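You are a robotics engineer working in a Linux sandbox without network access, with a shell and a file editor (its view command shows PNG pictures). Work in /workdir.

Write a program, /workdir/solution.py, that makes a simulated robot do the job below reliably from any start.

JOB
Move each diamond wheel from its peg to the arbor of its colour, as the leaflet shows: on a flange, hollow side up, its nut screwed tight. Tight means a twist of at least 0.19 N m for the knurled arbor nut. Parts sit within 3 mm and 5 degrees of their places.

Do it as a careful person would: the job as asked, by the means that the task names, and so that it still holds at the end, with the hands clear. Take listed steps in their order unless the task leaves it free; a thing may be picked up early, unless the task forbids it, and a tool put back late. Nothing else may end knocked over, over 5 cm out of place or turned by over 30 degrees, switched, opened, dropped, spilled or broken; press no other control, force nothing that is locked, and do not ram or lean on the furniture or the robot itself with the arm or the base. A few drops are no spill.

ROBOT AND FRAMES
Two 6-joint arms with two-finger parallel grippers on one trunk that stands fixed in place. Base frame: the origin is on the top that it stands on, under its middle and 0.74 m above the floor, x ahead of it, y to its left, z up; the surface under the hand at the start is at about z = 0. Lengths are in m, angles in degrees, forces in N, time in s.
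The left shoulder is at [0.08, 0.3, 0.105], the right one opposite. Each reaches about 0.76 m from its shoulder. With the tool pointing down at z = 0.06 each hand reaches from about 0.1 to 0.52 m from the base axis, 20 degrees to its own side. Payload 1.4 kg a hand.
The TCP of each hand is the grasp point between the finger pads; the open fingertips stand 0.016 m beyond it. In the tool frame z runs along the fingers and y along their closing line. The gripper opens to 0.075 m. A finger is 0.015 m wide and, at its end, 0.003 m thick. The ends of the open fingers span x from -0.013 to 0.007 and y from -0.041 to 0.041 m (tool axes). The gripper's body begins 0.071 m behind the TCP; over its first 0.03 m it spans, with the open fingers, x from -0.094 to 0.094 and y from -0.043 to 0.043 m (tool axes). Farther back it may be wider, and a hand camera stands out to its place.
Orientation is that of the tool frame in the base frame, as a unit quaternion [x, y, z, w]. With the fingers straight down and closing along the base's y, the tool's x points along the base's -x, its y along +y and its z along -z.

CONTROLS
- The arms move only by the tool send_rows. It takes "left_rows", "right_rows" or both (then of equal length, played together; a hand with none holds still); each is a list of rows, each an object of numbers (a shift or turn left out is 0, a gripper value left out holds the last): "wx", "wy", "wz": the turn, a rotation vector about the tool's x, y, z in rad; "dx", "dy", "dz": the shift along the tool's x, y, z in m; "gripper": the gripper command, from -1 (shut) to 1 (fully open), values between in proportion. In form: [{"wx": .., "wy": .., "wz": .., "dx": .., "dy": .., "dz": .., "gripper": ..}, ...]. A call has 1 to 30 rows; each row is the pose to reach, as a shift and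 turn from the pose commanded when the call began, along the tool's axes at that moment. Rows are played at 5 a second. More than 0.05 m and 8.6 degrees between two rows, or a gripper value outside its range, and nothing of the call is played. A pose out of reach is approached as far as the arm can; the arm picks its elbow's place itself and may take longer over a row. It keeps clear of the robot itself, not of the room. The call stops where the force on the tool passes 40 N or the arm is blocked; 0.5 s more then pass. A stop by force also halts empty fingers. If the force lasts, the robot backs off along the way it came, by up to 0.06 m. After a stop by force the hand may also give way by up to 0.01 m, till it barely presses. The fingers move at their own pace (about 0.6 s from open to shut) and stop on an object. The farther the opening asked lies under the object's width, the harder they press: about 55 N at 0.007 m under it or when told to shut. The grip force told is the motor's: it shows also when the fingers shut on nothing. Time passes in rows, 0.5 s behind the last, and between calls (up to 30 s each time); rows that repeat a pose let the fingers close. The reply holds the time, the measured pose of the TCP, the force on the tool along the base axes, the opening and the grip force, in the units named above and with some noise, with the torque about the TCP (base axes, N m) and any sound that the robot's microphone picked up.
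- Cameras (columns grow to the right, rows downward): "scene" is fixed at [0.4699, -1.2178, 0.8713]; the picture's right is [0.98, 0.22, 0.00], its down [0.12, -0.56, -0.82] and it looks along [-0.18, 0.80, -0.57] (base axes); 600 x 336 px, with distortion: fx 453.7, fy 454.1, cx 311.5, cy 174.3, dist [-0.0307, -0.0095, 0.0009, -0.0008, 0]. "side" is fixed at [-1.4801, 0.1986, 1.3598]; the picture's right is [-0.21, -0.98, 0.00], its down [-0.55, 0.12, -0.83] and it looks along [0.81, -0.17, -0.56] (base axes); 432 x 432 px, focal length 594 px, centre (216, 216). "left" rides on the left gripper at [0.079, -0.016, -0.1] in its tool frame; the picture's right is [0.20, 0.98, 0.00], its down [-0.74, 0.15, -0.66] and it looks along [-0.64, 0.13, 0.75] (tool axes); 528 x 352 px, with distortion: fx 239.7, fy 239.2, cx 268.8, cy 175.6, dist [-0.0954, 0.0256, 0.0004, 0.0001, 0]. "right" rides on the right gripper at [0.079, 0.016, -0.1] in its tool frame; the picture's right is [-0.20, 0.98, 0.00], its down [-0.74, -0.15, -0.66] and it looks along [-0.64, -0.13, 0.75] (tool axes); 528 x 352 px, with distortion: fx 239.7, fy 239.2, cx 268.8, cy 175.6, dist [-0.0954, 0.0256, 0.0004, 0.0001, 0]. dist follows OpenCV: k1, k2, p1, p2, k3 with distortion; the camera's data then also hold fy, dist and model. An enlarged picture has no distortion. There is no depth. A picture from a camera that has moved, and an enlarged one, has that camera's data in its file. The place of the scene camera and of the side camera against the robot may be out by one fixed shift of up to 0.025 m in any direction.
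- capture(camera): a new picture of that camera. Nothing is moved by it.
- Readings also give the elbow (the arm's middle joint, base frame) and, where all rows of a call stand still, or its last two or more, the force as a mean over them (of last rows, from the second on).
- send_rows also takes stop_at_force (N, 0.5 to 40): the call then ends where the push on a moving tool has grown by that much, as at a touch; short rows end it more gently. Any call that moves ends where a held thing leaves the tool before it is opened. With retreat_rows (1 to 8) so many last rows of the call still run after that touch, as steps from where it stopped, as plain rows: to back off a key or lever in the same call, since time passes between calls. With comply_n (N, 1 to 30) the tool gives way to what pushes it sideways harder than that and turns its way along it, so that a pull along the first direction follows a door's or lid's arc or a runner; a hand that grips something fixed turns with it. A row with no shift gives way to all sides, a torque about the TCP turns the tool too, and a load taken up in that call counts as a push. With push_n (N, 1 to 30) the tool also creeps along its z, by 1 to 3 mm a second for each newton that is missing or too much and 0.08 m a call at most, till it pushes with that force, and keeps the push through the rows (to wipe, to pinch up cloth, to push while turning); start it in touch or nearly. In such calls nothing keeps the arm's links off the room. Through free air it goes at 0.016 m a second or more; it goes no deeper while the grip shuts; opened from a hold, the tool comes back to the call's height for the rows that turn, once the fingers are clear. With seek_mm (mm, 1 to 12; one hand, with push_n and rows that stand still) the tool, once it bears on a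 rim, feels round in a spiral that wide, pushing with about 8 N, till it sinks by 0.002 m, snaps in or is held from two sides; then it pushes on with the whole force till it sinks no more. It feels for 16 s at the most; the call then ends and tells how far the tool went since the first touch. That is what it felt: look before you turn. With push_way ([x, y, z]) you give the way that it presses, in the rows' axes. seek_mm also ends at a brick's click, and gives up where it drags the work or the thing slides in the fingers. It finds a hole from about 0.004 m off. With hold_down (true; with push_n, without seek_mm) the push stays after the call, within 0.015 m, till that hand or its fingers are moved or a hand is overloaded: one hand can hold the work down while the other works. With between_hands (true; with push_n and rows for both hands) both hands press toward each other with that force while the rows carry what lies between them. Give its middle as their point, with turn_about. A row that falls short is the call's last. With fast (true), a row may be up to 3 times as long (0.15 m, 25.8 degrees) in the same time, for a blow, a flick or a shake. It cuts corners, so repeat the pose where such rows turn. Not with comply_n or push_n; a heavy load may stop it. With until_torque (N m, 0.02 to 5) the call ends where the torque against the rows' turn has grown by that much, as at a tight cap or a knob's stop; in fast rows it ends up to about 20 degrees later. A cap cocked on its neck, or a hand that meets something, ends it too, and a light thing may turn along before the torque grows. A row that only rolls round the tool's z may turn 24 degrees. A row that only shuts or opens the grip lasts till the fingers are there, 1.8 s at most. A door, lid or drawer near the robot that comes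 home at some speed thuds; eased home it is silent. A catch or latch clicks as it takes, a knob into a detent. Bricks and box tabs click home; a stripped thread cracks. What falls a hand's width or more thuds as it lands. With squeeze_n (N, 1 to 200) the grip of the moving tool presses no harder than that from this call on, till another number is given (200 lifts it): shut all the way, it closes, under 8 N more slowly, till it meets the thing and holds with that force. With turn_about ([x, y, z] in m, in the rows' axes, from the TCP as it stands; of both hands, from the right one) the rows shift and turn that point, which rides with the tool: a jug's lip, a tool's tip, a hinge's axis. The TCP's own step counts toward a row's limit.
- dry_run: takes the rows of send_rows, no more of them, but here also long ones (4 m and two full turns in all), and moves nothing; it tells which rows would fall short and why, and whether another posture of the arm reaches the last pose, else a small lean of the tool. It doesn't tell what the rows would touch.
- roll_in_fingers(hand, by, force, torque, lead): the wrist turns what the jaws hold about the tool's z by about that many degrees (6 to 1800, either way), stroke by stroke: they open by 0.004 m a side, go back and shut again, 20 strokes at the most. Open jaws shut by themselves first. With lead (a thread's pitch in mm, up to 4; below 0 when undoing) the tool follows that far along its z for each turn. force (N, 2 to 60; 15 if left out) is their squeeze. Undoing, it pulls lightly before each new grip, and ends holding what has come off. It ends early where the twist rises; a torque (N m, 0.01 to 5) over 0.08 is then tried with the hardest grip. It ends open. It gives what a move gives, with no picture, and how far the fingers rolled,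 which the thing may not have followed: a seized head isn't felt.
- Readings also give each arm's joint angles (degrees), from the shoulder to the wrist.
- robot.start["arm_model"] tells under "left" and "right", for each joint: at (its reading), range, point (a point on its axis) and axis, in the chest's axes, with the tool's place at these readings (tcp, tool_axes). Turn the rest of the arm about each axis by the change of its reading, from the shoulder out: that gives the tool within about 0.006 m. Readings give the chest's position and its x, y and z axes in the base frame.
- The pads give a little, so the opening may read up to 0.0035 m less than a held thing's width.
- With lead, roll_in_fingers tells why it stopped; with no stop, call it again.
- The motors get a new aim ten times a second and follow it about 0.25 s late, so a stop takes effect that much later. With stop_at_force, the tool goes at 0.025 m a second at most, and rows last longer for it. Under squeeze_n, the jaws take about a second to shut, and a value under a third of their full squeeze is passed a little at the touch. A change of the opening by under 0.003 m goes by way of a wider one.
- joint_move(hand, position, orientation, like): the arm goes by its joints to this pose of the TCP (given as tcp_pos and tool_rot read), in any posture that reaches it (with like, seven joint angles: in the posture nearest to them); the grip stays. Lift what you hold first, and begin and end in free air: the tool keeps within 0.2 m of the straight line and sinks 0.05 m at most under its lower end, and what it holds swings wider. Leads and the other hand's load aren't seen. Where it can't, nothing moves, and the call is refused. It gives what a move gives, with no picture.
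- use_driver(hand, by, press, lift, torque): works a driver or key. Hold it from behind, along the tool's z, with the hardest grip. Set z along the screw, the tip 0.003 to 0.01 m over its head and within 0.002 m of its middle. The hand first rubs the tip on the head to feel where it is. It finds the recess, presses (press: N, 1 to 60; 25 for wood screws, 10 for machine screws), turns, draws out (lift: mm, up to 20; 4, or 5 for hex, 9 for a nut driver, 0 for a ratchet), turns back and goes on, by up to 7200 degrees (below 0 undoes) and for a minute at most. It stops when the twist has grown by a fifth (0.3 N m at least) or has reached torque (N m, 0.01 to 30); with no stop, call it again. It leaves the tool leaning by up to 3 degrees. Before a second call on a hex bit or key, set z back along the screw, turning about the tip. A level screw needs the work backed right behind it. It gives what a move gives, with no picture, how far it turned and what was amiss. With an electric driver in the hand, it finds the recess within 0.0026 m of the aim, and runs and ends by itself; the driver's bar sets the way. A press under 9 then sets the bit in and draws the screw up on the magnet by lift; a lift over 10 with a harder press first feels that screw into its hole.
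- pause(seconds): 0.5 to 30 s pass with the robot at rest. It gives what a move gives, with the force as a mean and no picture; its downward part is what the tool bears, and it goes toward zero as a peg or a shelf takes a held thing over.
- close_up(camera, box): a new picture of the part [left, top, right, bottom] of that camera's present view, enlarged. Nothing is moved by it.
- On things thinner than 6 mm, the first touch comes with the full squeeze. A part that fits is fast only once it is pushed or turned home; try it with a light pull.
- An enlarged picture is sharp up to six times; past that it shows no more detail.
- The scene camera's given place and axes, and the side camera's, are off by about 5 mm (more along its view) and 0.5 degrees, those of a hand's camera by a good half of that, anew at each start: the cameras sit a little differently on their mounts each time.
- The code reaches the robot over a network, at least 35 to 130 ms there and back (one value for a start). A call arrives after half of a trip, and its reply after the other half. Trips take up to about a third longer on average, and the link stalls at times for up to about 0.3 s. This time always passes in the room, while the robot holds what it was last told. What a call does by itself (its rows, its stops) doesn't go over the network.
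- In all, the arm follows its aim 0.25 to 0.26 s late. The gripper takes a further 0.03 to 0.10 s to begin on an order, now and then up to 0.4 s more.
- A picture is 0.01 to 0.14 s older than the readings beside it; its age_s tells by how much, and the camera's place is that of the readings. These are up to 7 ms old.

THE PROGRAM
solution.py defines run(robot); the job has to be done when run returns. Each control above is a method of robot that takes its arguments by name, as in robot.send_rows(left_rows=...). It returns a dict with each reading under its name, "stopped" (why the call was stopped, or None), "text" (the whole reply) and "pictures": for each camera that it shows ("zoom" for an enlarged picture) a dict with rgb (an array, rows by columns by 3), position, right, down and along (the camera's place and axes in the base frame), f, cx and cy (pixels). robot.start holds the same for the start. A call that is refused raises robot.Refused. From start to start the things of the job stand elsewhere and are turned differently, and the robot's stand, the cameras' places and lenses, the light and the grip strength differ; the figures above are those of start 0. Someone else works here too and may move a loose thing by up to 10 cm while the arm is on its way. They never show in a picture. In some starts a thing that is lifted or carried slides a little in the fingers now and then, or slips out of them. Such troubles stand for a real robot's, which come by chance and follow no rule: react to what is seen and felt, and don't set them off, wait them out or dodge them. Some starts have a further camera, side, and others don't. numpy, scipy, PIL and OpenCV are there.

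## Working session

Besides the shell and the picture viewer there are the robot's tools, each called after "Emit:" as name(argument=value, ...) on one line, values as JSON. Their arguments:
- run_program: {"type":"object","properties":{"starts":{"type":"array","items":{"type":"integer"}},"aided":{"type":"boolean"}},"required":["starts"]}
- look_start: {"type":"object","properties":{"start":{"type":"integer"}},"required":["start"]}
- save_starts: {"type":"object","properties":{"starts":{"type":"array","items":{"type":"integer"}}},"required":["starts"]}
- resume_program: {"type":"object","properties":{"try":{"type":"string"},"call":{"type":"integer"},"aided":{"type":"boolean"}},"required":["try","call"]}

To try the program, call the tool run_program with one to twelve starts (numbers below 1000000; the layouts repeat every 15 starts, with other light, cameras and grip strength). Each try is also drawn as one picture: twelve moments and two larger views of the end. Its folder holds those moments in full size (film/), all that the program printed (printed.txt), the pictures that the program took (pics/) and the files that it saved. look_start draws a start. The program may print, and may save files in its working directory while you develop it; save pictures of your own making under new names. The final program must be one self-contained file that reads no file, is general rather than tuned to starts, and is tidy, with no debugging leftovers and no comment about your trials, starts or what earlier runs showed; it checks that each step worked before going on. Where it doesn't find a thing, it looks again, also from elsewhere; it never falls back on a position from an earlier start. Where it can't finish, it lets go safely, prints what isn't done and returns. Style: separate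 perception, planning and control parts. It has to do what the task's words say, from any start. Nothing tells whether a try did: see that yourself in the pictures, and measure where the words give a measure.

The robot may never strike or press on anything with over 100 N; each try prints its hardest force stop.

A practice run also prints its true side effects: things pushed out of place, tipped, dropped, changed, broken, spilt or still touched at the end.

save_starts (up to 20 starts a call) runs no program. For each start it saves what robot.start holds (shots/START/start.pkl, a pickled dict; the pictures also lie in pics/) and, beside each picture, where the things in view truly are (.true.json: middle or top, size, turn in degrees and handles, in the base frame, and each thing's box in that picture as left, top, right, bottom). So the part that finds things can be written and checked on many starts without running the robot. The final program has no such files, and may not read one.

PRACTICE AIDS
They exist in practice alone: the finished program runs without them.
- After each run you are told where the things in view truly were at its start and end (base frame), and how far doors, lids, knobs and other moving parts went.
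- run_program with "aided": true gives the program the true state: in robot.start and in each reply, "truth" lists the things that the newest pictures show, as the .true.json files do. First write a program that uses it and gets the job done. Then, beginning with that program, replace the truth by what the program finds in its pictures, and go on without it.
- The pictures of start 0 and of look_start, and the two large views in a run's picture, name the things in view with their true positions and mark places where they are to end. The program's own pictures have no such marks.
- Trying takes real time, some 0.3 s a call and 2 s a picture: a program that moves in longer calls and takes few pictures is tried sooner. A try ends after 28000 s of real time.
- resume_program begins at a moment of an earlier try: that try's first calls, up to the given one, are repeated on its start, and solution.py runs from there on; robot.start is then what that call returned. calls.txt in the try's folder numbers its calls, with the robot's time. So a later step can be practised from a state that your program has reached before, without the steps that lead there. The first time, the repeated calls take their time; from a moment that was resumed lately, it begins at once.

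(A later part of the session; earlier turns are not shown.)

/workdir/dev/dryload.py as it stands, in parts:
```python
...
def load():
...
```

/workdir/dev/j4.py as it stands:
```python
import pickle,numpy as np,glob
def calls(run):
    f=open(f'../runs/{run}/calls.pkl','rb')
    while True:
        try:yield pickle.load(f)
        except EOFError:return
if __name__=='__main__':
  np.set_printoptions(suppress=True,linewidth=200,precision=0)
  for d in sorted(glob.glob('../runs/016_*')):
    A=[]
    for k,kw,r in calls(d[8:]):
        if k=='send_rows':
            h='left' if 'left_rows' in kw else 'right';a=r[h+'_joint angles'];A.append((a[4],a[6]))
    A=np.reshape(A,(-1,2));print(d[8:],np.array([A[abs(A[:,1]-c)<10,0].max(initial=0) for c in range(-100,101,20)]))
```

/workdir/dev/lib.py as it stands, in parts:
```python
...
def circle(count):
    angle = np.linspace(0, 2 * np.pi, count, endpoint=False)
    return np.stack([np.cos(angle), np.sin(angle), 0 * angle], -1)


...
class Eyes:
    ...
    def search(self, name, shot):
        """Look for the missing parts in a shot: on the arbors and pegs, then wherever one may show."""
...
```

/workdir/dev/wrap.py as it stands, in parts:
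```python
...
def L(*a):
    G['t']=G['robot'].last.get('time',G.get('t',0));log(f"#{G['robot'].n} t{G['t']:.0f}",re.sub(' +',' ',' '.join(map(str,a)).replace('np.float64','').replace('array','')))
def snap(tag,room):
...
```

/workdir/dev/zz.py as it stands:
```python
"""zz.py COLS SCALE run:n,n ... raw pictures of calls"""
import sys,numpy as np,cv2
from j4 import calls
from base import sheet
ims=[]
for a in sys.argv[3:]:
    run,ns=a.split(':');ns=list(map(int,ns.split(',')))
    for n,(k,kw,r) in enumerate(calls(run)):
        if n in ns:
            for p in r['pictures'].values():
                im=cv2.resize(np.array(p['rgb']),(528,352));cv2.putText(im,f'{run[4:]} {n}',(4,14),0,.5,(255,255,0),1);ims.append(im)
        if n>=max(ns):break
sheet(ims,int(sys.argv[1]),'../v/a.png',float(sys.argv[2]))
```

```bash
cd /workdir; W=170 ./lg 018_start2002 59 130 "look|ident|SEARCH|File|^ *[a-z^~]|route" | head -50; echo; W=170 ./lg 018_start2006 74 110 "look|ident|SEARCH|File" | head -40
```

```text
#59 t49 FORCE flange 90 45 [ 180. -233. 25.]
#59 t49 == take
#60 t51  jaws 75.0 74.9
#62 t58  mv r [ 58.8 -38.1 69.8 -69. -3.5 -97.6] err [ 0.1 0.4 -0.4 0.6 0.1 -0.2] [ 0.4 -0.6 -1.5] F [-0.3, 3.7, 0.0] tw -0.01 w 74.9
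#64 t58 Traceback (most recent call last):
#64 t58 PRINT Setback: need at least one to concatenate.
#64 t58 STEP
#65 t62  mv r [-0.2 -4.5 -9.1 13.6 -0.2 -0.2] err [-0.1 -0.6 0.2 0.1 -0.3 -0. ] [ 0.3 -1.1 1.6] F [0.0, -2.7, -2.1] tw -0.0 w 74.9
#65 t62 FORCE flange 90 45 [ 180. -233. 25.]
#65 t62 == take
#66 t63  jaws 75.0 74.9
#68 t66  mv r [ -0.7 5.1 8.6 -14.4 0.1 -0.1] err [-0.1 -0.1 0. 0.3 -0. -0.1] [ 1. -0.8 -0.5] F [1.3, -0.2, -1.0] tw -0.02 w 74.9
#70 t66 Traceback (most recent call last):
#70 t66 PRINT Setback: need at least one to concatenate.
#70 t66 STEP
#71 t70  mv r [-0.2 -4.2 -8.6 12.8 -0.2 -0.2] err [-0. -0.5 0.5 -0.4 -0.2 -0. ] [ 0.2 -0.9 -0.1] F [1.3, 0.3, 0.5] tw -0.03 w 74.9
#71 t70 FORCE flange 90 45 [ 184. -234. 25.]
#71 t70 == take
#72 t72  jaws 75.0 74.9
#74 t74  mv r [ 1. 4.7 8. -12.5 0.2 0.4] err [ 0. 0.1 -0.2 0.1 0.2 0.5] [-0.3 0.7 0.7] F [0.3, 2.0, -0.5] tw 0.04 w 74.9
#76 t74 MEASURE flange True 0.35 [-259.8 -27.1 1.2] moved [-2.2 -1.6 1.2] lean 0.1 seat None true-seen [ 3.9 2.4 -1.2] tilt 0 yaw -160.0
#76 t74  trim None [ 0.2 1.8 -0.2]
#77 t78  mv r [ 0.5 4. 4.8 -8.8 0.4 0. ] err [-0. 0.4 -0.2 -0.1 -0.1 0. ] [-0.8 0.8 -0.7] F [-0.2, 1.5, -0.2] tw 0.01 w 74.9
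#78 t80  mv r [0. 0.3 0. 0. 0. 0. ] err [ 0. -0.1 -0. 0.1 0. 0.1] [-0.1 0.2 0.6] F [0.5, 2.0, -0.3] tw -0.03 w 74.9
#78 t80  trim None [-0.7 0.6 1. ]
#79 t82  jaws 0.0 48.9
#80 t84  mv r [-0.2 -4.7 -5. 9.7 -0.1 -0.1] err [-0.1 0.2 0.7 1.4 -0.2 0. ] [ 4.5 -7.3 -8.2] F [0.2, 3.2, -1.8] tw 0.01 w 48.9
#80 t84 == put
#83 t102  mv r [-153.4 13. -2. 34.6 -45. 85.7] err [-0.1 -0.2 0.8 -0.6 1.3 -0.2] [-3.2 -0.6 -5.5] F [0.1, 0.7, -3.7] tw -0.08 w 48.9
#85 t102 LOAD flange True 0.81 [ 163. -261.1 50.6] slip [-0.16 -1.06 0.15] [-0.6 -0.1 -0.7] lean 87.69 true-seen [ 1.1 1.3 -1.9] tilt 89 yaw -74.0
#85 t102 == lower
#86 t106  mv r [ 8.1 5.6 4.6 -18.1 -2.1 11. ] err [-0.6 -0.8 -0.4 2.3 0.6 0.3] [-2.3 -2.3 1.7] F [-1.5, 2.3, 5.4] tw 0.23 w 48.9
#87 t108  mv r [ 0.5 2. -0.2 -1.5 -0.7 -0.4] err [-0.4 -1.2 -0.3 1.8 0.6 0.4] [-1.1 -2.4 3.1] F [-1.6, 4.0, 6.7] tw 0.27 w 48.9
#88 t109  jaws 75.0 74.9
#89 t112  mv r [ -8.6 -3.8 -6. 18.5 0.1 -12.2] err [ 0.1 -0.6 0. 0.2 0. 0.2] [-0.2 0.3 1.7] F [-0.4, 2.1, 0.6] tw 0.04 w 74.9
#91 t112 MEASURE flange True 0.87 [ 180.3 -233.6 25.3] moved [-3.2 0.4 0.3] lean 89.13 seat None true-seen [ 1.6 -0.1 -0.5] tilt 90 yaw -76.0
#91 t112  LOSE flange [ 180.3 -233.6 25.3] s true-seen [ 1.6 -0.1 -0.5] tilt 90 yaw -76.0
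#91 t112 STEP flange
#94 t112  examined 0.51
#97 t123  mv r [ 76.9 20.4 -60.3 39.3 77.7 -15.2] err [-0. -0.4 0.2 -0.1 -0. 0.3] [-0.4 -0.2 0.8] F [-2.0, -0.1, -2.0] tw 0.12 w 74.9
#102 t129  mv r [ 6. -0. -9.2 -4.6 -16.3 17.1] err [-0.1 -0. 0.4 -0.4 -0.4 -0.3] [-0.2 0.7 -1.4] F [-2.0, 0.2, -3.2] tw 0.0 w 74.9

#74 t74  mv r [-0. -5.2 -2.7 7.9 0. -0. ] err [-0.1 0. -0.5 -0. 0.4 -0.1] [ 2. 0.6 -0.5] F [0.5, 0.1, 1.3] tw -0.0 w 66.1
#74 t74 PRINT Setback: the fingers did not close on the flange.
#74 t74 STEP
#75 t77  mv r [ 0. -14.9 0. 0. 0. 0. ] err [ 0. -0. -0.3 0.3 0.3 0.1] [ 0.7 -0.1 0.8] F [-1.6, 0.4, 0.5] tw 0.03 w 66.1
#75 t77 FORCE flange 90 -35 [ 247. -240. 25.]
#75 t77 == take
#76 t79  jaws 66.2 66.1
#76 t79  route 3 [ 4. -4. 142. 67. -26. 39.] 0.5s
#78 t82  mv r [ 0.2 -1.7 13.2 -17.5 1.9 11.4] err [-0.1 1.4 0.3 -1. 0.7 -0.1] [ 1.3 -1.5 -5.4] F [1.3, 0.5, -3.9] tw -0.01 w 66.1
#80 t82 MEASURE flange True 0.91 [ -66.2 -120.3 -3.5] moved [-0.9 0. -2. ] lean 0.22 seat None true-seen [0.5 0.2 3.5] tilt 0 yaw 15.0
#81 t84 PRINT Setback: the right arm was stopped: out of reach.
#81 t84 STEP
#83 t88  mv r [ 0. -6.6 -8.5 15.1 -0. 0. ] err [ 0.1 -0.3 -0.2 0. -0.1 -0.1] [0.1 0.5 0.9] F [-1.2, -0.6, -1.1] tw 0.01 w 66.1
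#83 t88 FORCE flange 90 -35 [ 226. -184. 25.]
#83 t88 == take
#84 t89  jaws 66.2 66.1
#84 t89  route 3 [ 4. -4. 142. 67. -25. 39.] 0.3s
#86 t92  mv r [ 0.1 6.4 7.8 -14.2 -0.5 -0.2] err [ 0.1 0.8 0.2 -0.9 0.1 -0. ] [ 0.6 0.3 -3.4] F [-0.4, 0.3, -2.5] tw -0.04 w 66.1
#88 t92 MEASURE flange True 0.91 [ -65.9 -120.4 -3.5] moved [ 0.4 -0.1 -0. ] lean 0.29 seat None true-seen [0.1 0.3 3.5] tilt 0 yaw 15.0
#88 t92  trim None [ 0.9 0.5 -2.5]
#89 t95  mv r [-0.2 4.2 3.7 -8.2 -0.2 0.1] err [ 0.1 0.2 -0.2 0.1 0.1 0.1] [ 0.5 0.4 -0.1] F [-1.1, -0.1, -1.0] tw -0.01 w 66.1
#90 t97  mv r [ 0. 1.3 0. -0.4 0. 0. ] err [ 0.1 -0.7 0. 0.4 0.1 0.1] [-0.3 -0.3 1.5] F [-2.7, -0.3, 1.9] tw -0.05 w 65.8
#91 t99  mv r [ 0. 0. 0. -0.4 0. 0. ] err [ 0.1 -0. -0. 0.4 -0. -0. ] [-0.9 -0.8 0.9] F [-0.6, -1.1, -0.6] tw -0.01 w 66.1
#92 t101  mv r [ 0. 0. 0. -0.4 0. 0. ] err [-0.2 0. 0. 0.3 -0.1 -0. ] [-0.6 -0.8 0.7] F [-2.6, 0.0, 1.0] tw -0.02 w 65.8
#93 t103  mv r [ 0. 0. 0. -0.4 0. 0. ] err [-0. 0. -0. 0.4 0. -0. ] [-0.6 -0.8 0.8] F [-1.1, -0.3, -0.2] tw 0.02 w 65.8
#93 t103  trim None [-0. -0.2 1.5]
#94 t105  jaws 0.0 49.3
#95 t107  mv r [ 0. -5.6 -3.9 9.5 -0. 0. ] err [ 0. -0.4 -0.1 -1.2 0.8 0. ] [ 4.1 1.7 -3.1] F [-0.9, -0.5, -1.0] tw 0.0 w 49.3
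#95 t107 == put
#95 t107  route 3 [ 8. -15. 140. 44. 55. 74.] 0.7s
#98 t116  mv r [ 4.3 -10.8 -1.7 -21.8 79.2 35. ] err [ 0.1 1.1 0.3 -0.8 -0.1 -0. ] [-0. 1.2 -4.8] F [2.1, 0.9, -3.8] tw 0.03 w 49.3
#100 t116 LOAD flange True 0.83 [ 186.4 -158.9 52.3] slip [-1.23 0.4 -0.86] [ 0.7 0. -0.7] lean 89.41 true-seen [-2.1 0.7 -0.4] tilt 90 yaw 16.0
#100 t116 == lower
#101 t119  mv r [-12. 3.3 6.1 -23.1 -2.1 -16.7] err [ 0. -0. -0.3 -0. -0.5 -0.1] [0.9 2.4 0.9] F [-2.0, -1.4, 0.9] tw -0.07 w 49.3
#102 t120  jaws 75.0 75.1
#103 t124  mv r [12. -2.3 -7.8 26. 3. 19.5] err [-0. -0.3 0.2 0. 1.5 -0.1] [ 2. -3. 3.1] F [-1.8, -0.6, 0.0] tw -0.03 w 75.1
#105 t124 MEASURE flange True 0.92 [ 228.7 -177.5 25. ] moved [ 2.6 6. -0. ] lean 92.29 seat None true-seen [-2.1 0.7 0.3] tilt 90 yaw 14.0
#105 t124  LOSE flange [ 228.7 -177.5 25. ] s true-seen [-2.1 0.7 0.3] tilt 90 yaw 14.0
#105 t124 STEP flange
#107 t124 Traceback (most recent call last):
```

```bash
cd /workdir; grep -n "BENCH_LOW\s*[,=]" src/*.py | head -2; for r in 2002 2006 1007; do echo "-- $r"; grep -hE "PLAN|PRINT|LOSE|MEASURE flange|STOP " runs/018_start$r/log.txt | sed -E 's/^ *[0-9]+ //; s/matmul.*/matmul/' | cut -c1-150 | awk '{k=$0; sub(/^#[0-9]+ t[0-9]+ /,"",k); k=substr(k,1,32); if(!(k in s)){s[k]=1; print}}' | grep -v "wheel\|nut" | sed -n 3,22p; done
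```

```text
src/20_shapes.py:97:BENCH_LOW, BENCH_HIGH, WALL_Y = np.array([-0.54, -0.33]), np.array([0.5, 0.45]), 0.47
src/35_search.py:123:    grid = level_grid(BENCH_LOW, BENCH_HIGH, height, step)
-- 2002
#91 t112 MEASURE flange True 0.87 [ 180.3 -233.6 25.3] moved [-3.2 0.4 0.3] lean 89.13 seat None true-seen [ 1.6 -0.1 -0.5] tilt 90 yaw -76.0
#91 t112  LOSE flange [ 180.3 -233.6 25.3] s true-seen [ 1.6 -0.1 -0.5] tilt 90 yaw -76.0
#328 t433 PLAN flange [-331.9 65.8 -0. ] -> blue arbor ('right', (0.01), (0.0), (75.0), ([77., 50., 47., 78., -0., 18.]), ([130., 0., 28.])) 0.5s
#333 t446 MEASURE flange True 0.71 [-332.2 66.3 0.4] moved [-0.3 0.5 0.4] lean 0.06 seat None true-seen [ 1.3 -0.6 -0.4] tilt 0 yaw 158.0
#355 t487 MEASURE flange True 0.84 [130. -0.3 28.2] moved [-0. -0.3 0.2] lean 0.06 seat blue arbor true-seen [ 0.1 -0.3 -0.2] tilt 0 yaw 106.0
#355 t487 PLAN flange [-249.2 195.5 0. ] -> red arbor ('right', (0.45), (-5.0), (75.0), ([ 69., 56., 38., 80., 5., -110.]), ([ 0., 0., 28.])) 0.6s
#361 t497 MEASURE flange True 0.87 [-248.6 194.2 -0.4] moved [ 0.6 -1.3 -0.4] lean 0.15 seat None true-seen [ 0.4 -0.4 0.4] tilt 0 yaw -42.0
#383 t539 MEASURE flange True 0.87 [ 0.1 -0.2 28.1] moved [ 0.1 -0.2 0.1] lean 0.06 seat red arbor true-seen [-0.1 -0.4 -0.1] tilt 0 yaw 168.0
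#383 t539 PRINT Setback: no flange can be brought to its arbor.
#940 t1272 PRINT Setback: the right arm finds no free way.
#1351 t2142 PRINT Not done: the flange of the green arbor.
-- 2006
#80 t82 MEASURE flange True 0.91 [ -66.2 -120.3 -3.5] moved [-0.9 0. -2. ] lean 0.22 seat None true-seen [0.5 0.2 3.5] tilt 0 yaw 15.0
#81 t84 PRINT Setback: the right arm was stopped: out of reach.
#88 t92 MEASURE flange True 0.91 [ -65.9 -120.4 -3.5] moved [ 0.4 -0.1 -0. ] lean 0.29 seat None true-seen [0.1 0.3 3.5] tilt 0 yaw 15.0
#105 t124 MEASURE flange True 0.92 [ 228.7 -177.5 25. ] moved [ 2.6 6. -0. ] lean 92.29 seat None true-seen [-2.1 0.7 0.3] tilt 90 yaw 14.0
#105 t124  LOSE flange [ 228.7 -177.5 25. ] s true-seen [-2.1 0.7 0.3] tilt 90 yaw 14.0
#107 t124 PRINT Setback: need at least one to concatenate.
#216 t274 PRINT Setback: matmul
#216 t274 PRINT Setback: the left arm finds no free way.
#217 t306 PRINT Not done: the flange of the green arbor.
-- 1007
STOP 75 send_rows stopped in row 10 (right hand): the held thing left the tool; the commanded pose is now the measured one
#78 t79 PRINT Setback: the right arm was stopped: injected.
#78 t79  LOSE flange [85. -9.6 98.5] recover true-seen [-181.9 -131.8 -98.5] tilt 0 yaw 6.0
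#89 t93 PLAN flange [-302.1 -35.8 -0. ] -> blue arbor ('right', (0.28), (-5.0), (75.0), ([ 77., 17., 102., 55., -4., 81.]), ([130., 0., 28.])) 0.8s
#94 t102 MEASURE flange True 0.83 [-301. -31.5 0.2] moved [1. 4.3 0.2] lean 0.14 seat None true-seen [ 0.5 -3.9 -0.2] tilt 0 yaw 135.0
#104 t126  LOSE flange [108.2 9.3 86. ] recover true-seen [-36.7 14.8 -74. ] tilt 0 yaw 146.0
#224 t308 PRINT Setback: matmul
#453 t620 PLAN flange [-408.8 3.2 -0. ] -> blue arbor ('right', (2.14), (-5.0), (75.0), ([ 101., 34., 77., 60., 5., -112.]), ([130., 0., 28.])) 0.3s
#457 t635 PRINT Setback: the right arm finds no free way.
#457 t635 PLAN flange [ -97.6 -140.7 -0. ] -> blue arbor ('right', (0.02), (0.0), (75.0), ([ 44., -17., 135., 56., 1., 27.]), ([130., 0., 28.])) 0.5s
#462 t644 MEASURE flange True 0.79 [ -97.8 -141.1 -1.2] moved [-0.2 -0.4 -1.2] lean 0.19 seat None true-seen [ 0.9 -0.3 1.2] tilt 0 yaw 6.0
#484 t683 MEASURE flange True 0.92 [129.8 -0.2 28.2] moved [-0.2 -0.2 0.2] lean 0.06 seat blue arbor true-seen [ 0.3 -0.4 -0.2] tilt 0 yaw -2.0
#496 t712  LOSE flange [-408.8 3.2 -0. ] measure true-seen [-39.5 -44.8 0. ] tilt 0 yaw 158.0
#496 t712 MEASURE flange False 0.38 [-408.8 3.2 -0. ] moved [0. 0. 0.] lean 0.0 seat None true-seen [-39.5 -44.8 0. ] tilt 0 yaw 158.0
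#724 t1011 PLAN flange [-448.1 -41.3 -0. ] -> red arbor ('right', (0.55), (10.0), (75.0), ([100., 41., 63., 63., 9., 52.]), ([ 0., 0., 28.])) 0.6s
#734 t1043 MEASURE flange True 0.84 [-452. -39.1 2.5] moved [-3.8 2.2 2.5] lean 0.14 seat None true-seen [ 3.6 -2.6 -2.5] tilt 0 yaw 158.0
#763 t1102 MEASURE flange True 0.85 [ 0.1 0.1 27.9] moved [ 0.1 0.1 -0.1] lean 0.04 seat red arbor true-seen [ 0.6 -0. 0.1] tilt 0 yaw -8.0
#763 t1102 PRINT Setback: no flange can be brought to its arbor.
STOP 1492 send_rows stopped in row 5 (right hand): the force on the tool passed its limit at 40 N (the readings are from after the stop); the commande
#1903 t2547 PRINT Setback: the left arm finds no free way.
```

```bash
cd /workdir/dev; python r1.py 018_start2002:383:600; cd ..; W=190 ./lg 018_start1007 1484 1496 "ident|SEARCH|examined"; W=190 ./lg 018_start1007 1900 1904 "ident|SEARCH|examined|matmul|Trace|STEP" | tail -5;  W=190 ./lg 018_start1007 453 457 "ident|SEARCH|examined|matmul|Trace|STEP" | tail -12; W=190 ./lg 018_start2002 936 945 "ident|SEARCH|examined|matmul|Trace|STEP" | head -16
```

```text
018_start2002 flange [ 178. -240.   25.] 90 384:-/12; 390:-/4; 395:W-/5; 438:r1/17 0.36 e21; 444:Wr0/5 0.39 e20; 451:-/18; 459:-/1; 497:-/8; 503:-/14; 513:-/6; 518:Wr7/16 0.46 e75; 552:-/18; 558:-/15; 567:-/1; 570:-/0
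#1484 t2013  mv r [ 0. -1.7 0. 0. 0. 0. ] err [-0. -0.2 -0.3 0.5 0. -0.1] [-0.4 -0.9 2.6] F [2.9, 1.0, 1.6] tw 0.03 w 23.9
#1485 t2015  mv r [0. 0. 0. 1. 0. 0.] err [-0.1 -0.3 0.2 -1. -0. 0.1] [2.5 2.8 1.2] F [-6.1, -2.1, -2.6] tw -0.01 w 23.9
#1486 t2017  mv r [0. 0. 0. 0.9 0. 0. ] err [ 0. 0.1 0.1 -0.8 -0.1 -0.1] [ 1.3 2.5 -0.8] F [-4.7, -1.2, -2.0] tw 0.02 w 23.9
#1487 t2019  mv r [0. 0. 0. 0.7 0. 0. ] err [ 0. -0.3 0.3 -1. 0.1 0. ] [2. 2.6 0.8] F [-10.2, -1.7, -5.3] tw 0.02 w 23.9
#1487 t2019  trim None [2.6 2.6 3.8]
#1488 t2022  mv r [ 0.3 2.9 2.5 -1.8 0.4 -0.4] err [ 0.1 0.2 0.2 0.1 -0. 0.1] [-1.2 -0.9 -2.3] F [2.9, 1.6, 0.3] tw 0.0 w 23.9
#1489 t2024  mv r [ 0. 0. 0. -0.4 0. 0. ] err [-0.1 -0.2 -0. 0.1 -0.1 -0.1] [ 0.3 -0.2 1.4] F [-5.9, -0.6, -3.3] tw -0.02 w 23.9
#1490 t2026  mv r [0. 0.2 0. 0. 0. 0. ] err [-0.1 0.1 0.1 0. -0. 0. ] [ 0.1 -0.7 -1. ] F [-0.8, -0.2, -1.2] tw 0.01 w 23.9
#1490 t2026  trim None [-0.3 -0.7 -1. ]
#1491 t2028  jaws 0.0 8.7
#1492 t2029 PRINT Setback: the right arm was stopped: stopped in row 5 (right hand): the force on the tool passed its limit at 40 N (the readings are from after the stop); the commande
#1492 t2029 STEP
#1494 t2033  mv r [ 0. -7.6 0. 0. 0. 0. ] err [ 0.1 1. -0.1 0.9 0.4 -0.3] [-1.3 -3.3 -7.5] F [8.9, 2.5, 0.6] tw -0.0 w 8.2
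#1494 t2033 == put
#1494 t2033  route 3 [-42. -4. 122. 56. 1. 1.] 0.7s
#1495 t2033 INJECTED DROP red wheel 12 30
#1903 t2547  mv r [-107.7 -10.8 -17.1 5.1 -23.6 -43.6] err [ 0.5 -0.9 0.4 0.1 0.8 0.5] [-3.7 2.9 2.2] F [2.5, 1.8, -2.9] tw 0.02 w 18.2
#1903 t2547  route None [-67. 38. 52. 54. -27. 65.] 2.1s
#1903 t2547 PRINT Setback: the left arm finds no free way.
#1904 t2547  look l False [0. 0. 0.] [0. 0. 0.] 0.2s
#1904 t2547  route 3 [-57. 31. 59. 80. 9. -89.] 0.4s
#453 t620 PLAN flange [-408.8 3.2 -0. ] -> blue arbor ('right', (2.14), (-5.0), (75.0), ([ 101., 34., 77., 60., 5., -112.]), ([130., 0., 28.])) 0.3s
#453 t620  route 3 [90. 0. 42. 82. 0. 0.] 0.2s
#456 t633  mv l [157. -33.3 -13.4 0.2 9.2 27.1] err [-0.9 -0.2 1.7 -0.6 -1.8 -0.2] [-1.2 1.4 -5.6] F [-0.3, 1.4, 0.1] tw 0.01 w 45.0
#456 t633 == take
#457 t635  jaws 75.0 74.9
#457 t635  route None [ 101. 34. 77. 60. 5. -112.] 1.4s
#457 t635 PRINT Setback: the right arm finds no free way.
#457 t635 PLAN flange [ -97.6 -140.7 -0. ] -> blue arbor ('right', (0.02), (0.0), (75.0), ([ 44., -17., 135., 56., 1., 27.]), ([130., 0., 28.])) 0.5s
#457 t635 == take
#936 t1269  mv r [-3.7 0.9 -9.7 10.2 2.2 -3.2] err [-0. 0.2 -0.4 1. 0. -0.2] [-0.9 -0.3 2.9] F [-0.4, -0.4, -0.2] tw 0.01 w 41.1
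#938 t1269  look r True [ 0.07 -0.01 0.08] [0. 0.5 0.1] 0.2s
#938 t1269 MEASURE blue wheel True 0.8 [ 57.2 -164.5 33. ] moved [ 5.1 2.5 -4.5] lean 88.53 seat None true-seen [-0.7 0.2 3.6] tilt 90 yaw 13.0
#938 t1269 PLAN blue wheel [ 57.2 -164.5 33. ] -> blue arbor ('right', (3.43), (45.0), (24.0), ([ 57., 5., 132., 72., 30., -37.]), ([ 120., -240., 0.])) 1.4s
#938 t1269 == take
#939 t1272  jaws 24.0 24.2
#939 t1272  route 3 [ 57. 5. 132. 72. 30. -37.] 0.6s
#940 t1272  REHEARSAL failed [ 56. 5. 134. 70. 31. -38.]
#940 t1272 PRINT Setback: the right arm finds no free way.
#941 t1275  mv r [ 0.1 -1.8 -2.2 4.1 -0. 0. ] err [-0.1 0.2 -0. 0.4 -0. 0. ] [-0.8 -0.1 0.8] F [-0.8, 0.0, -0.5] tw -0.01 w 24.2
#941 t1275 PLAN red wheel [130. 145. 24.] -> red arbor ('right', (0.77), (10.0), (24.0), ([ 22., 51., 38., 79., -6., -36.]), ([ 0., 0., 42.])) 0.8s
#941 t1275 == take
#942 t1277  jaws 24.0 24.2
#942 t1277  route 3 [ 22. 51. 38. 79. -6. -36.] 0.2s
#944 t1283  mv r [ 66.3 34. -73.1 -7. 16. -65.2] err [ 0.1 -0.8 -1.2 0.3 -0.2 0.2] [-0.5 2.8 11.5] F [-11.7, -3.6, -3.3] tw 0.03 w 24.2
```

```bash
cd /workdir; W=190 ./lg 018_start1007 1474 1484 "ident|SEARCH|examined" | tail -14; cd dev; cat > c4.py <<'E'
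import sys
from j4 import calls
run=sys.argv[1];a,b=map(int,sys.argv[2:4])
for n,(k,kw,r) in enumerate(calls(run)):
    if a<=n<=b and 'right_force' in r:print(n,k,r['right_joint angles'],r['right_force'],r['right_moment'],r['right_tcp_pos'])
    if n>b:break
E
python c4.py 018_start1007 1479 1494; python zz.py 3 1 018_start2002:384,395,444,438,518,92
```

```text
#1474 t1989 PLAN red wheel [130. 145. 24.] -> red arbor ('right', (0.62), (0.0), (24.0), ([13., 48., 46., 80., 1., 63.]), ([ 0., 0., 42.])) 0.7s
#1474 t1989 == take
#1475 t1996  jaws 24.0 23.9
#1475 t1996  route 3 [13. 48. 46. 80. 1. 63.] 0.1s
#1477 t2000  mv r [ 9.6 19.4 -26.8 5.6 0.3 61.6] err [ 0.1 -0.3 1.3 -3.8 0.2 0.2] [ 6.1 10.1 -4.2] F [-10.8, -1.8, -4.7] tw 0.06 w 23.9
#1479 t2000  look r True [ 0.23 -0.19 -0.28] [-0.6 -1.8 -1.7] 0.2s
#1479 t2000 MEASURE red wheel True 0.92 [130.2 145.8 24.2] moved [0.2 0.8 0.2] lean 0.05 seat peg true-seen [-0.1 -0.8 -0.2] tilt 0 yaw -45.0
#1480 t2004  mv r [ 0. 0. 0. 2.2 -0.9 0. ] err [ 0.1 0.1 0.1 -2.3 -0. 0. ] [ 4.3 8. -1.3] F [2.3, 0.7, 0.2] tw -0.01 w 23.9
#1481 t2006  mv r [0. 0. 0. 2.2 0. 0. ] err [-0.1 -0.1 0.3 -2.3 -0.1 0. ] [ 4.8 7. -0.8] F [-4.3, -2.4, -3.4] tw -0.02 w 23.9
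#1482 t2008  mv r [0. 0. 0. 2.1 0. 0. ] err [ 0. 0.2 0.3 -1.8 0.1 -0. ] [ 3.2 5.3 -3.3] F [-4.0, -1.8, -2.6] tw 0.03 w 23.9
#1483 t2010  mv r [0. 0. 0. 1.5 0. 0. ] err [-0. -0.1 0.6 -1.7 -0. 0.1] [ 2.8 4. -2.6] F [-7.1, -1.9, -4.3] tw -0.01 w 23.9
#1484 t2013  mv r [ 0. -1.7 0. 0. 0. 0. ] err [-0. -0.2 -0.3 0.5 0. -0.1] [-0.4 -0.9 2.6] F [2.9, 1.0, 1.6] tw 0.03 w 23.9
1480 send_rows [12.8, 47.4, 0.0, 46.9, 76.0, 90.1, 63.0] [2.3, 0.7, 0.2] [0.05, -0.21, 0.01] [0.5229, -0.1544, 0.0846]
1481 send_rows [12.8, 47.3, 0.0, 47.3, 75.9, 90.1, 63.0] [-4.3, -2.4, -3.4] [0.05, -0.31, 0.02] [0.5224, -0.1549, 0.0842]
1482 send_rows [12.8, 47.3, 0.0, 47.8, 76.0, 90.1, 63.0] [-4.0, -1.8, -2.6] [0.09, -0.28, -0.03] [0.52, -0.1553, 0.0809]
1483 send_rows [12.8, 47.4, 0.0, 48.3, 76.0, 90.1, 63.0] [-7.1, -1.9, -4.3] [0.05, -0.28, 0.01] [0.5186, -0.1559, 0.0785]
1484 send_rows [12.8, 45.3, 0.0, 48.4, 76.2, 90.2, 63.0] [2.9, 1.0, 1.6] [-0.07, -0.01, -0.04] [0.5183, -0.1561, 0.0949]
1485 send_rows [12.7, 45.1, 0.0, 48.4, 76.3, 90.1, 63.0] [-6.1, -2.1, -2.6] [0.01, -0.18, 0.01] [0.5182, -0.1568, 0.0963]
1486 send_rows [12.7, 45.1, 0.0, 48.6, 76.3, 90.1, 63.0] [-4.7, -1.2, -2.0] [0.02, -0.17, -0.02] [0.5173, -0.1568, 0.0954]
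1487 send_rows [12.7, 45.0, 0.0, 48.5, 76.2, 90.1, 63.0] [-10.2, -1.7, -5.3] [0.05, -0.3, -0.02] [0.5179, -0.157, 0.0964]
1488 send_rows [13.0, 47.9, 0.0, 51.6, 74.1, 90.6, 62.6] [2.9, 1.6, 0.3] [0.02, -0.04, 0.0] [0.5132, -0.1567, 0.0588]
1489 send_rows [13.0, 47.8, 0.0, 51.5, 73.9, 90.6, 62.6] [-5.9, -0.6, -3.3] [-0.01, -0.1, 0.02] [0.5147, -0.1567, 0.0603]
1490 send_rows [13.0, 48.2, 0.0, 51.4, 74.1, 90.6, 62.6] [-0.8, -0.2, -1.2] [0.02, -0.06, -0.01] [0.5141, -0.1573, 0.0577]
1491 send_rows [13.0, 48.3, 0.0, 51.2, 74.0, 90.4, 62.6] [5.6, 1.8, 1.0] [-0.01, 0.02, -0.03] [0.5151, -0.1562, 0.0584]
1492 send_rows [13.0, 50.4, 0.0, 46.9, 75.5, 91.1, 58.2] [14.0, 2.5, 4.5] [-0.13, -0.1, 0.1] [0.5211, -0.1585, 0.0593]
1493 joint_move [13.0, 49.8, 0.0, 48.0, 74.8, 91.1, 58.5] [-11.1, -1.7, -3.6] [0.05, -0.09, -0.01] [0.5206, -0.1586, 0.0595]
1494 send_rows [13.1, 43.8, 0.0, 46.8, 76.4, 91.5, 57.9] [8.9, 2.5, 0.6] [-0.02, 0.07, 0.0] [0.5198, -0.1595, 0.1121]
```

View /workdir/v/a.png

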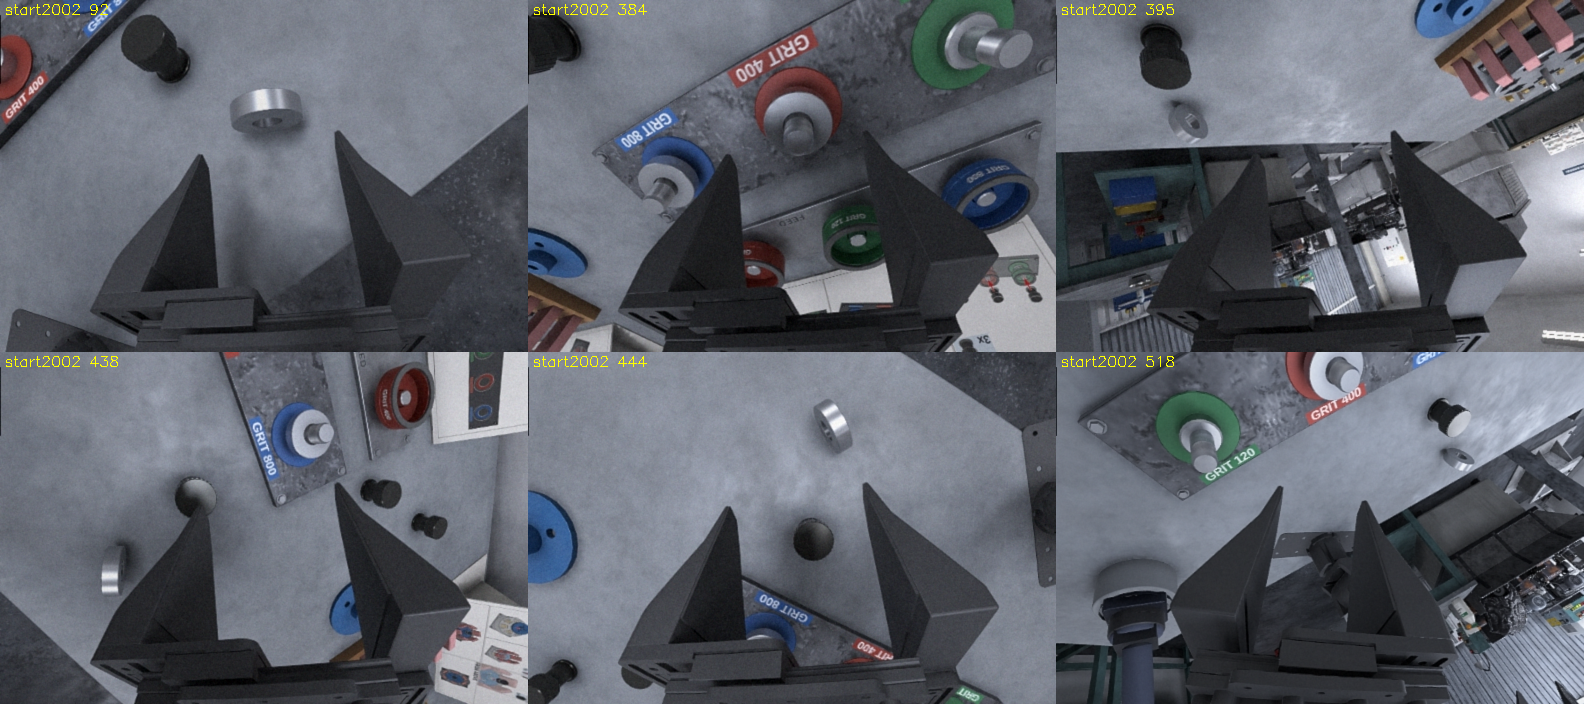

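```bash
cd /workdir/dev; cat > j5.py <<'E'
import glob,re,numpy as np,pickle,os
from j4 import calls
from multiprocessing import Pool
def one(d):
    err={}
    for l in open(d+'/log.txt'):
        m=re.search(r'#(\d+) .* mv (\w) .* err \[([^\]]*)\]',l)
        if m:err[int(m[1])]=list(map(float,m[3].split()))
    A=[]
    for n,(k,kw,r) in enumerate(calls(d[8:])):
        if n in err and not isinstance(r,str) and k=='send_rows':
            h='left' if 'left_rows' in kw else 'right';a=r[h+'_joint angles'];A.append((d[8:],n,h,a,err[n],r[h+'_tcp_pos'],r[h+'_gripper_width']))
    return A
A=sum(Pool(2).map(one,[d for d in sorted(glob.glob('../runs/01[678]_*')) if os.path.exists(d+'/calls.pkl')],1),[])
pickle.dump(A,open('j5.pkl','wb'))
for a in A:
    if a[4][3]<-2 and a[3][4]>70:print(a[0][2:],a[1],a[2][0],a[3],a[4][3],a[5][2],a[6])
J=np.array([a[3] for a in A if a[2]=='right' and abs(a[3][5]-90)<4])
print([(c,J[abs(J[:,6]-c)<2.5,4].max(initial=0)) for c in range(30,100,5)])
E
python j5.py | sed 's/np.float64//g' | tail -45
```

```text
6_start2 209 r [13.0, 47.3, 0.0, 44.2, 75.7, 89.9, 62.8] -4.1 0.0985 0.0239
6_start2 212 r [13.0, 47.0, 0.0, 44.4, 75.4, 90.7, 62.7] -3.1 0.1004 0.0239
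6_start2 213 r [13.0, 46.9, 0.0, 44.3, 75.4, 90.7, 62.7] -3.2 0.1009 0.0239
6_start2 214 r [13.0, 47.0, 0.0, 45.2, 75.6, 90.7, 62.7] -2.8 0.0964 0.0239
6_start2 215 r [13.0, 47.2, 0.0, 45.2, 75.8, 90.7, 62.7] -2.8 0.0945 0.0239
6_start2 216 r [13.0, 46.9, 0.0, 45.6, 75.5, 90.6, 62.7] -3.3 0.095 0.0239
6_start2 217 r [13.0, 47.2, 0.0, 46.0, 75.9, 90.6, 62.7] -2.4 0.091 0.0239
6_start2 218 r [13.0, 47.1, 0.0, 46.4, 75.8, 90.7, 62.7] -2.8 0.0891 0.0239
6_start2 219 r [13.0, 47.2, 0.0, 46.6, 75.9, 90.7, 62.7] -2.4 0.0871 0.0239
6_start7 307 r [12.3, 58.4, 0.0, 32.2, 79.6, 100.5, -106.0] -5.0 0.0768 0.0372
8_start1007 1218 r [65.1, 23.1, 0.0, 49.8, 80.4, 63.1, 88.7] -3.5 0.2954 0.075
8_start1007 1271 r [24.4, 19.1, 0.0, 62.9, 79.7, 55.4, -96.6] -2.1 0.226 0.075
8_start1007 1281 r [61.4, 34.1, 0.0, 56.0, 78.7, 50.2, 41.6] -5.0 0.1975 0.075
8_start1007 1477 r [12.8, 47.1, 0.0, 47.2, 75.8, 91.1, 63.0] -3.8 0.085 0.0239
8_start1007 1480 r [12.8, 47.4, 0.0, 46.9, 76.0, 90.1, 63.0] -2.3 0.0846 0.0239
8_start1007 1481 r [12.8, 47.3, 0.0, 47.3, 75.9, 90.1, 63.0] -2.3 0.0842 0.0239
8_start1007 1541 r [58.9, 16.0, 0.0, 61.9, 79.6, 54.4, 59.7] -2.5 0.2877 0.0182
8_start1007 1835 r [37.3, 13.4, 0.0, 56.4, 80.6, 63.1, -81.8] -3.1 0.2893 0.0182
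8_start1007 2144 r [53.1, 29.7, 0.0, 58.1, 80.6, 71.6, -69.3] -2.4 0.1611 0.0182
8_start1007 2373 r [52.8, 20.4, 0.0, 74.1, 80.8, 62.8, -3.0] -3.0 0.1673 0.0182
8_start1007 2553 r [-9.8, 55.7, 0.0, 37.7, 71.3, 76.5, 107.9] -2.6 0.0847 0.0625
8_start1007 2646 r [-20.4, 32.8, 0.0, 101.5, 81.1, 78.1, 10.1] -2.6 0.0321 0.0623
8_start1007 2660 r [-8.1, 44.1, 0.0, 81.1, 78.3, 123.4, -45.7] -2.4 0.0356 0.0321
8_start1007 2809 r [-15.1, 28.3, 0.0, 101.8, 74.1, 72.7, 23.5] -2.2 0.0344 0.0369
8_start1007 3233 r [67.0, 24.5, 0.0, 67.7, 79.8, 52.2, -62.5] -4.0 0.1657 0.056
8_start2002 927 r [-41.5, 22.4, 0.0, 111.2, 79.5, 70.2, 28.0] -2.1 0.0578 0.0273
8_start2002 1091 r [-17.9, 26.7, 0.0, 111.3, 74.7, 69.3, 27.0] -3.1 0.0332 0.0374
8_start2003 298 r [-48.4, 29.2, 0.0, 106.4, 75.5, 65.3, 32.8] -2.2 0.0374 0.0371
8_start2005 321 r [-35.5, 15.2, 0.0, 126.7, 75.1, 53.0, 40.8] -2.2 0.0727 0.0374
8_start2005 358 r [-17.1, 40.1, 0.0, 85.1, 80.0, 124.7, -56.1] -2.3 0.0535 0.037
[(30, (79.5)), (35, (79.2)), (40, (80.6)), (45, (80.9)), (50, (79.9)), (55, (67.9)), (60, (79.7)), (65, (83.4)), (70, (0.0)), (75, (81.1)), (80, (54.2)), (85, (80.3)), (90, (79.7)), (95, (83.9))]
```

```bash
cd /workdir/dev; sed -n 1,47p ../src/15_kinematics.py | grep -A8 "JOINT_LOW =\|def joint_room" | head -30; python - <<'E'
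import pickle,numpy as np
A=pickle.load(open('j5.pkl','rb'));seen=set()
for a in A:
    j=a[3]
    if 48<abs(j[6])<80 and j[4]>75 and abs(j[5]-90)<15:
        k=(a[2],round(j[6]/2),round(j[5]/3))
        if k not in seen:seen.add(k);print(a[0][2:],a[1],a[2][0],j,a[4][3],a[5][2])
E
```

```text
JOINT_LOW = np.array([-148, -88, 29, -88, -88, -118]) * DEG
JOINT_HIGH = np.array([148, 118, 175, 88, 88, 118]) * DEG
WRIST_TO_TOOL = shift(0.044, 0, 0.1663)
FEET = {"left": shift(0.06, 0.3), "right": shift(0.06, -0.3)}
MIDDLE_POSTURE = np.array([0, 25, 74, 81, 0, 0]) * DEG      # here the tool is close to where it is read
FULL_OPENING = 75 * MM


def link_poses(joints):
--
def joint_room(joints):
    """How far the tightest joint is from the end of its range."""
    return np.minimum(joints - JOINT_LOW, JOINT_HIGH - joints).min(-1)


def tool_reading(reply, hand):
    return pose(Rotation.from_quat(reply[f"{hand}_tool_rot"]).as_rotvec(), reply[f"{hand}_tcp_pos"])
6_start1 286 r [42.0, 39.9, 0.0, 58.2, 79.7, 87.8, 48.2] 0.5 0.0929
6_start1 350 r [1.0, 27.9, 0.0, 71.3, 79.7, 87.7, 60.1] -0.2 0.1195
6_start12 54 l [-52.9, -14.2, 0.0, 105.9, 80.1, 76.7, 50.2] 0.1 0.184
6_start12 70 l [-70.4, 6.4, 0.0, 84.2, 77.8, 102.9, 72.2] -0.3 0.1813
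6_start14 135 r [52.0, 22.7, 0.0, 88.5, 79.3, 104.6, -50.2] -0.7 0.0983
6_start14 201 r [62.4, 40.1, 0.0, 59.3, 78.9, 89.1, -56.7] -0.2 0.0849
6_start14 242 r [32.0, 41.7, 0.0, 57.0, 79.9, 89.0, 48.1] 0.3 0.0846
6_start2 209 r [13.0, 47.3, 0.0, 44.2, 75.7, 89.9, 62.8] -4.1 0.0985
6_start2 227 r [13.0, 42.9, 0.0, 47.3, 76.2, 91.2, 57.6] 0.6 0.1175
6_start4 188 r [21.4, 41.9, 0.0, 55.3, 80.4, 88.7, -52.9] 0.5 0.0883
6_start4 191 r [21.3, 41.9, 0.0, 55.3, 80.4, 87.8, -52.9] -0.1 0.0877
6_start6 151 r [8.6, 38.9, 0.0, 61.7, 79.9, 89.1, 76.1] 0.4 0.085
6_start6 190 r [8.8, 23.9, 0.0, 78.7, 80.1, 90.4, -50.7] -0.0 0.1134
6_start7 174 r [40.4, 41.3, 0.0, 55.2, 79.3, 90.7, -48.1] 0.7 0.0937
6_start8 83 r [71.2, 55.1, 0.0, 36.9, 80.1, 94.0, 48.3] 0.3 0.0639
6_start9 646 r [55.5, 16.3, 0.0, 52.8, 78.6, 81.7, -78.3] 0.2 0.2897
6_start9 660 r [76.7, 10.2, 0.0, 88.5, 76.3, 97.9, -56.0] -0.4 0.1522
6_start9 983 l [67.0, 15.1, 0.0, 75.6, 79.3, 81.6, -72.8] 0.3 0.1738
8_start1006 209 l [-99.1, 15.7, 0.0, 59.8, 75.6, 104.1, -78.5] -0.2 0.2777
8_start1007 558 l [62.9, 30.0, 0.0, 52.1, 81.3, 88.7, -48.3] 0.4 0.1875
8_start1007 818 r [45.1, 12.4, 0.0, 64.1, 80.3, 78.2, -52.9] -0.4 0.2433
8_start1007 1477 r [12.8, 47.1, 0.0, 47.2, 75.8, 91.1, 63.0] -3.8 0.085
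8_start1007 1791 r [56.6, 23.1, 0.0, 62.0, 76.2, 75.2, -76.3] -0.0 0.193
8_start1007 2083 l [52.6, 32.6, 0.0, 56.4, 76.1, 90.6, -61.1] 0.2 0.154
8_start1007 2510 r [-53.7, 13.9, 0.0, 84.2, 81.2, 79.9, -55.3] -0.0 0.1417
8_start1007 2995 r [5.7, 10.0, 0.0, 81.0, 82.8, 97.6, -67.6] 0.8 0.1871
8_start1007 3360 r [-4.1, 15.8, 0.0, 63.0, 80.3, 94.1, 76.3] 0.2 0.2345
8_start2002 188 r [-13.5, 9.5, 0.0, 93.9, 83.4, 86.4, 66.8] -0.2 0.1334
8_start2002 233 l [80.4, 33.0, 0.0, 50.9, 81.5, 79.2, 67.9] -0.8 0.1859
8_start2002 274 l [66.1, 17.4, 0.0, 50.8, 76.1, 78.6, -67.9] 0.1 0.2949
8_start2006 209 r [-49.9, 27.9, 0.0, 66.4, 79.8, 93.3, 73.3] 0.3 0.1378
```

```bash
cd /workdir/dev; python - <<'E'
import pickle,numpy as np,cv2
A=pickle.load(open('j5.pkl','rb'))
ims=[]
for sel in (lambda a:int(a[0].split('start')[1])%15==2,lambda a:int(a[0].split('start')[1])%15!=2):
  row=[]
  for k,lo,hi in ((5,30,150),(6,-120,120),(3,25,145)):
    im=np.full((330,480,3),255,np.uint8)
    for p in range(60,90,5):cv2.line(im,(0,int((90-p)*10)),(480,int((90-p)*10)),(220,220,220));cv2.putText(im,str(p),(0,int((90-p)*10)),0,.4,(0,0,0))
    cv2.putText(im,f'j{k} {lo}..{hi}',(200,320),0,.5,(0,0,0))
    for a in sorted(A,key=lambda a:-a[4][3]):
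        if sel(a) and a[2]=='right' and a[5][2]>.08 and not(.006<a[6]<.01 or .036<a[6]<.039 or .047<a[6]<.05):
            e=a[4][3];cv2.circle(im,(int((a[3][k]-lo)/(hi-lo)*480),int((90-a[3][4])*10)),3,(0,0,255) if e<-1.9 else (0,160,255) if e<-1.1 else (0,150,0),-1)
    row.append(im)
  ims.append(np.hstack(row))
cv2.imwrite('../v/a.png',np.vstack(ims))
E
```

```text
(no output)
```

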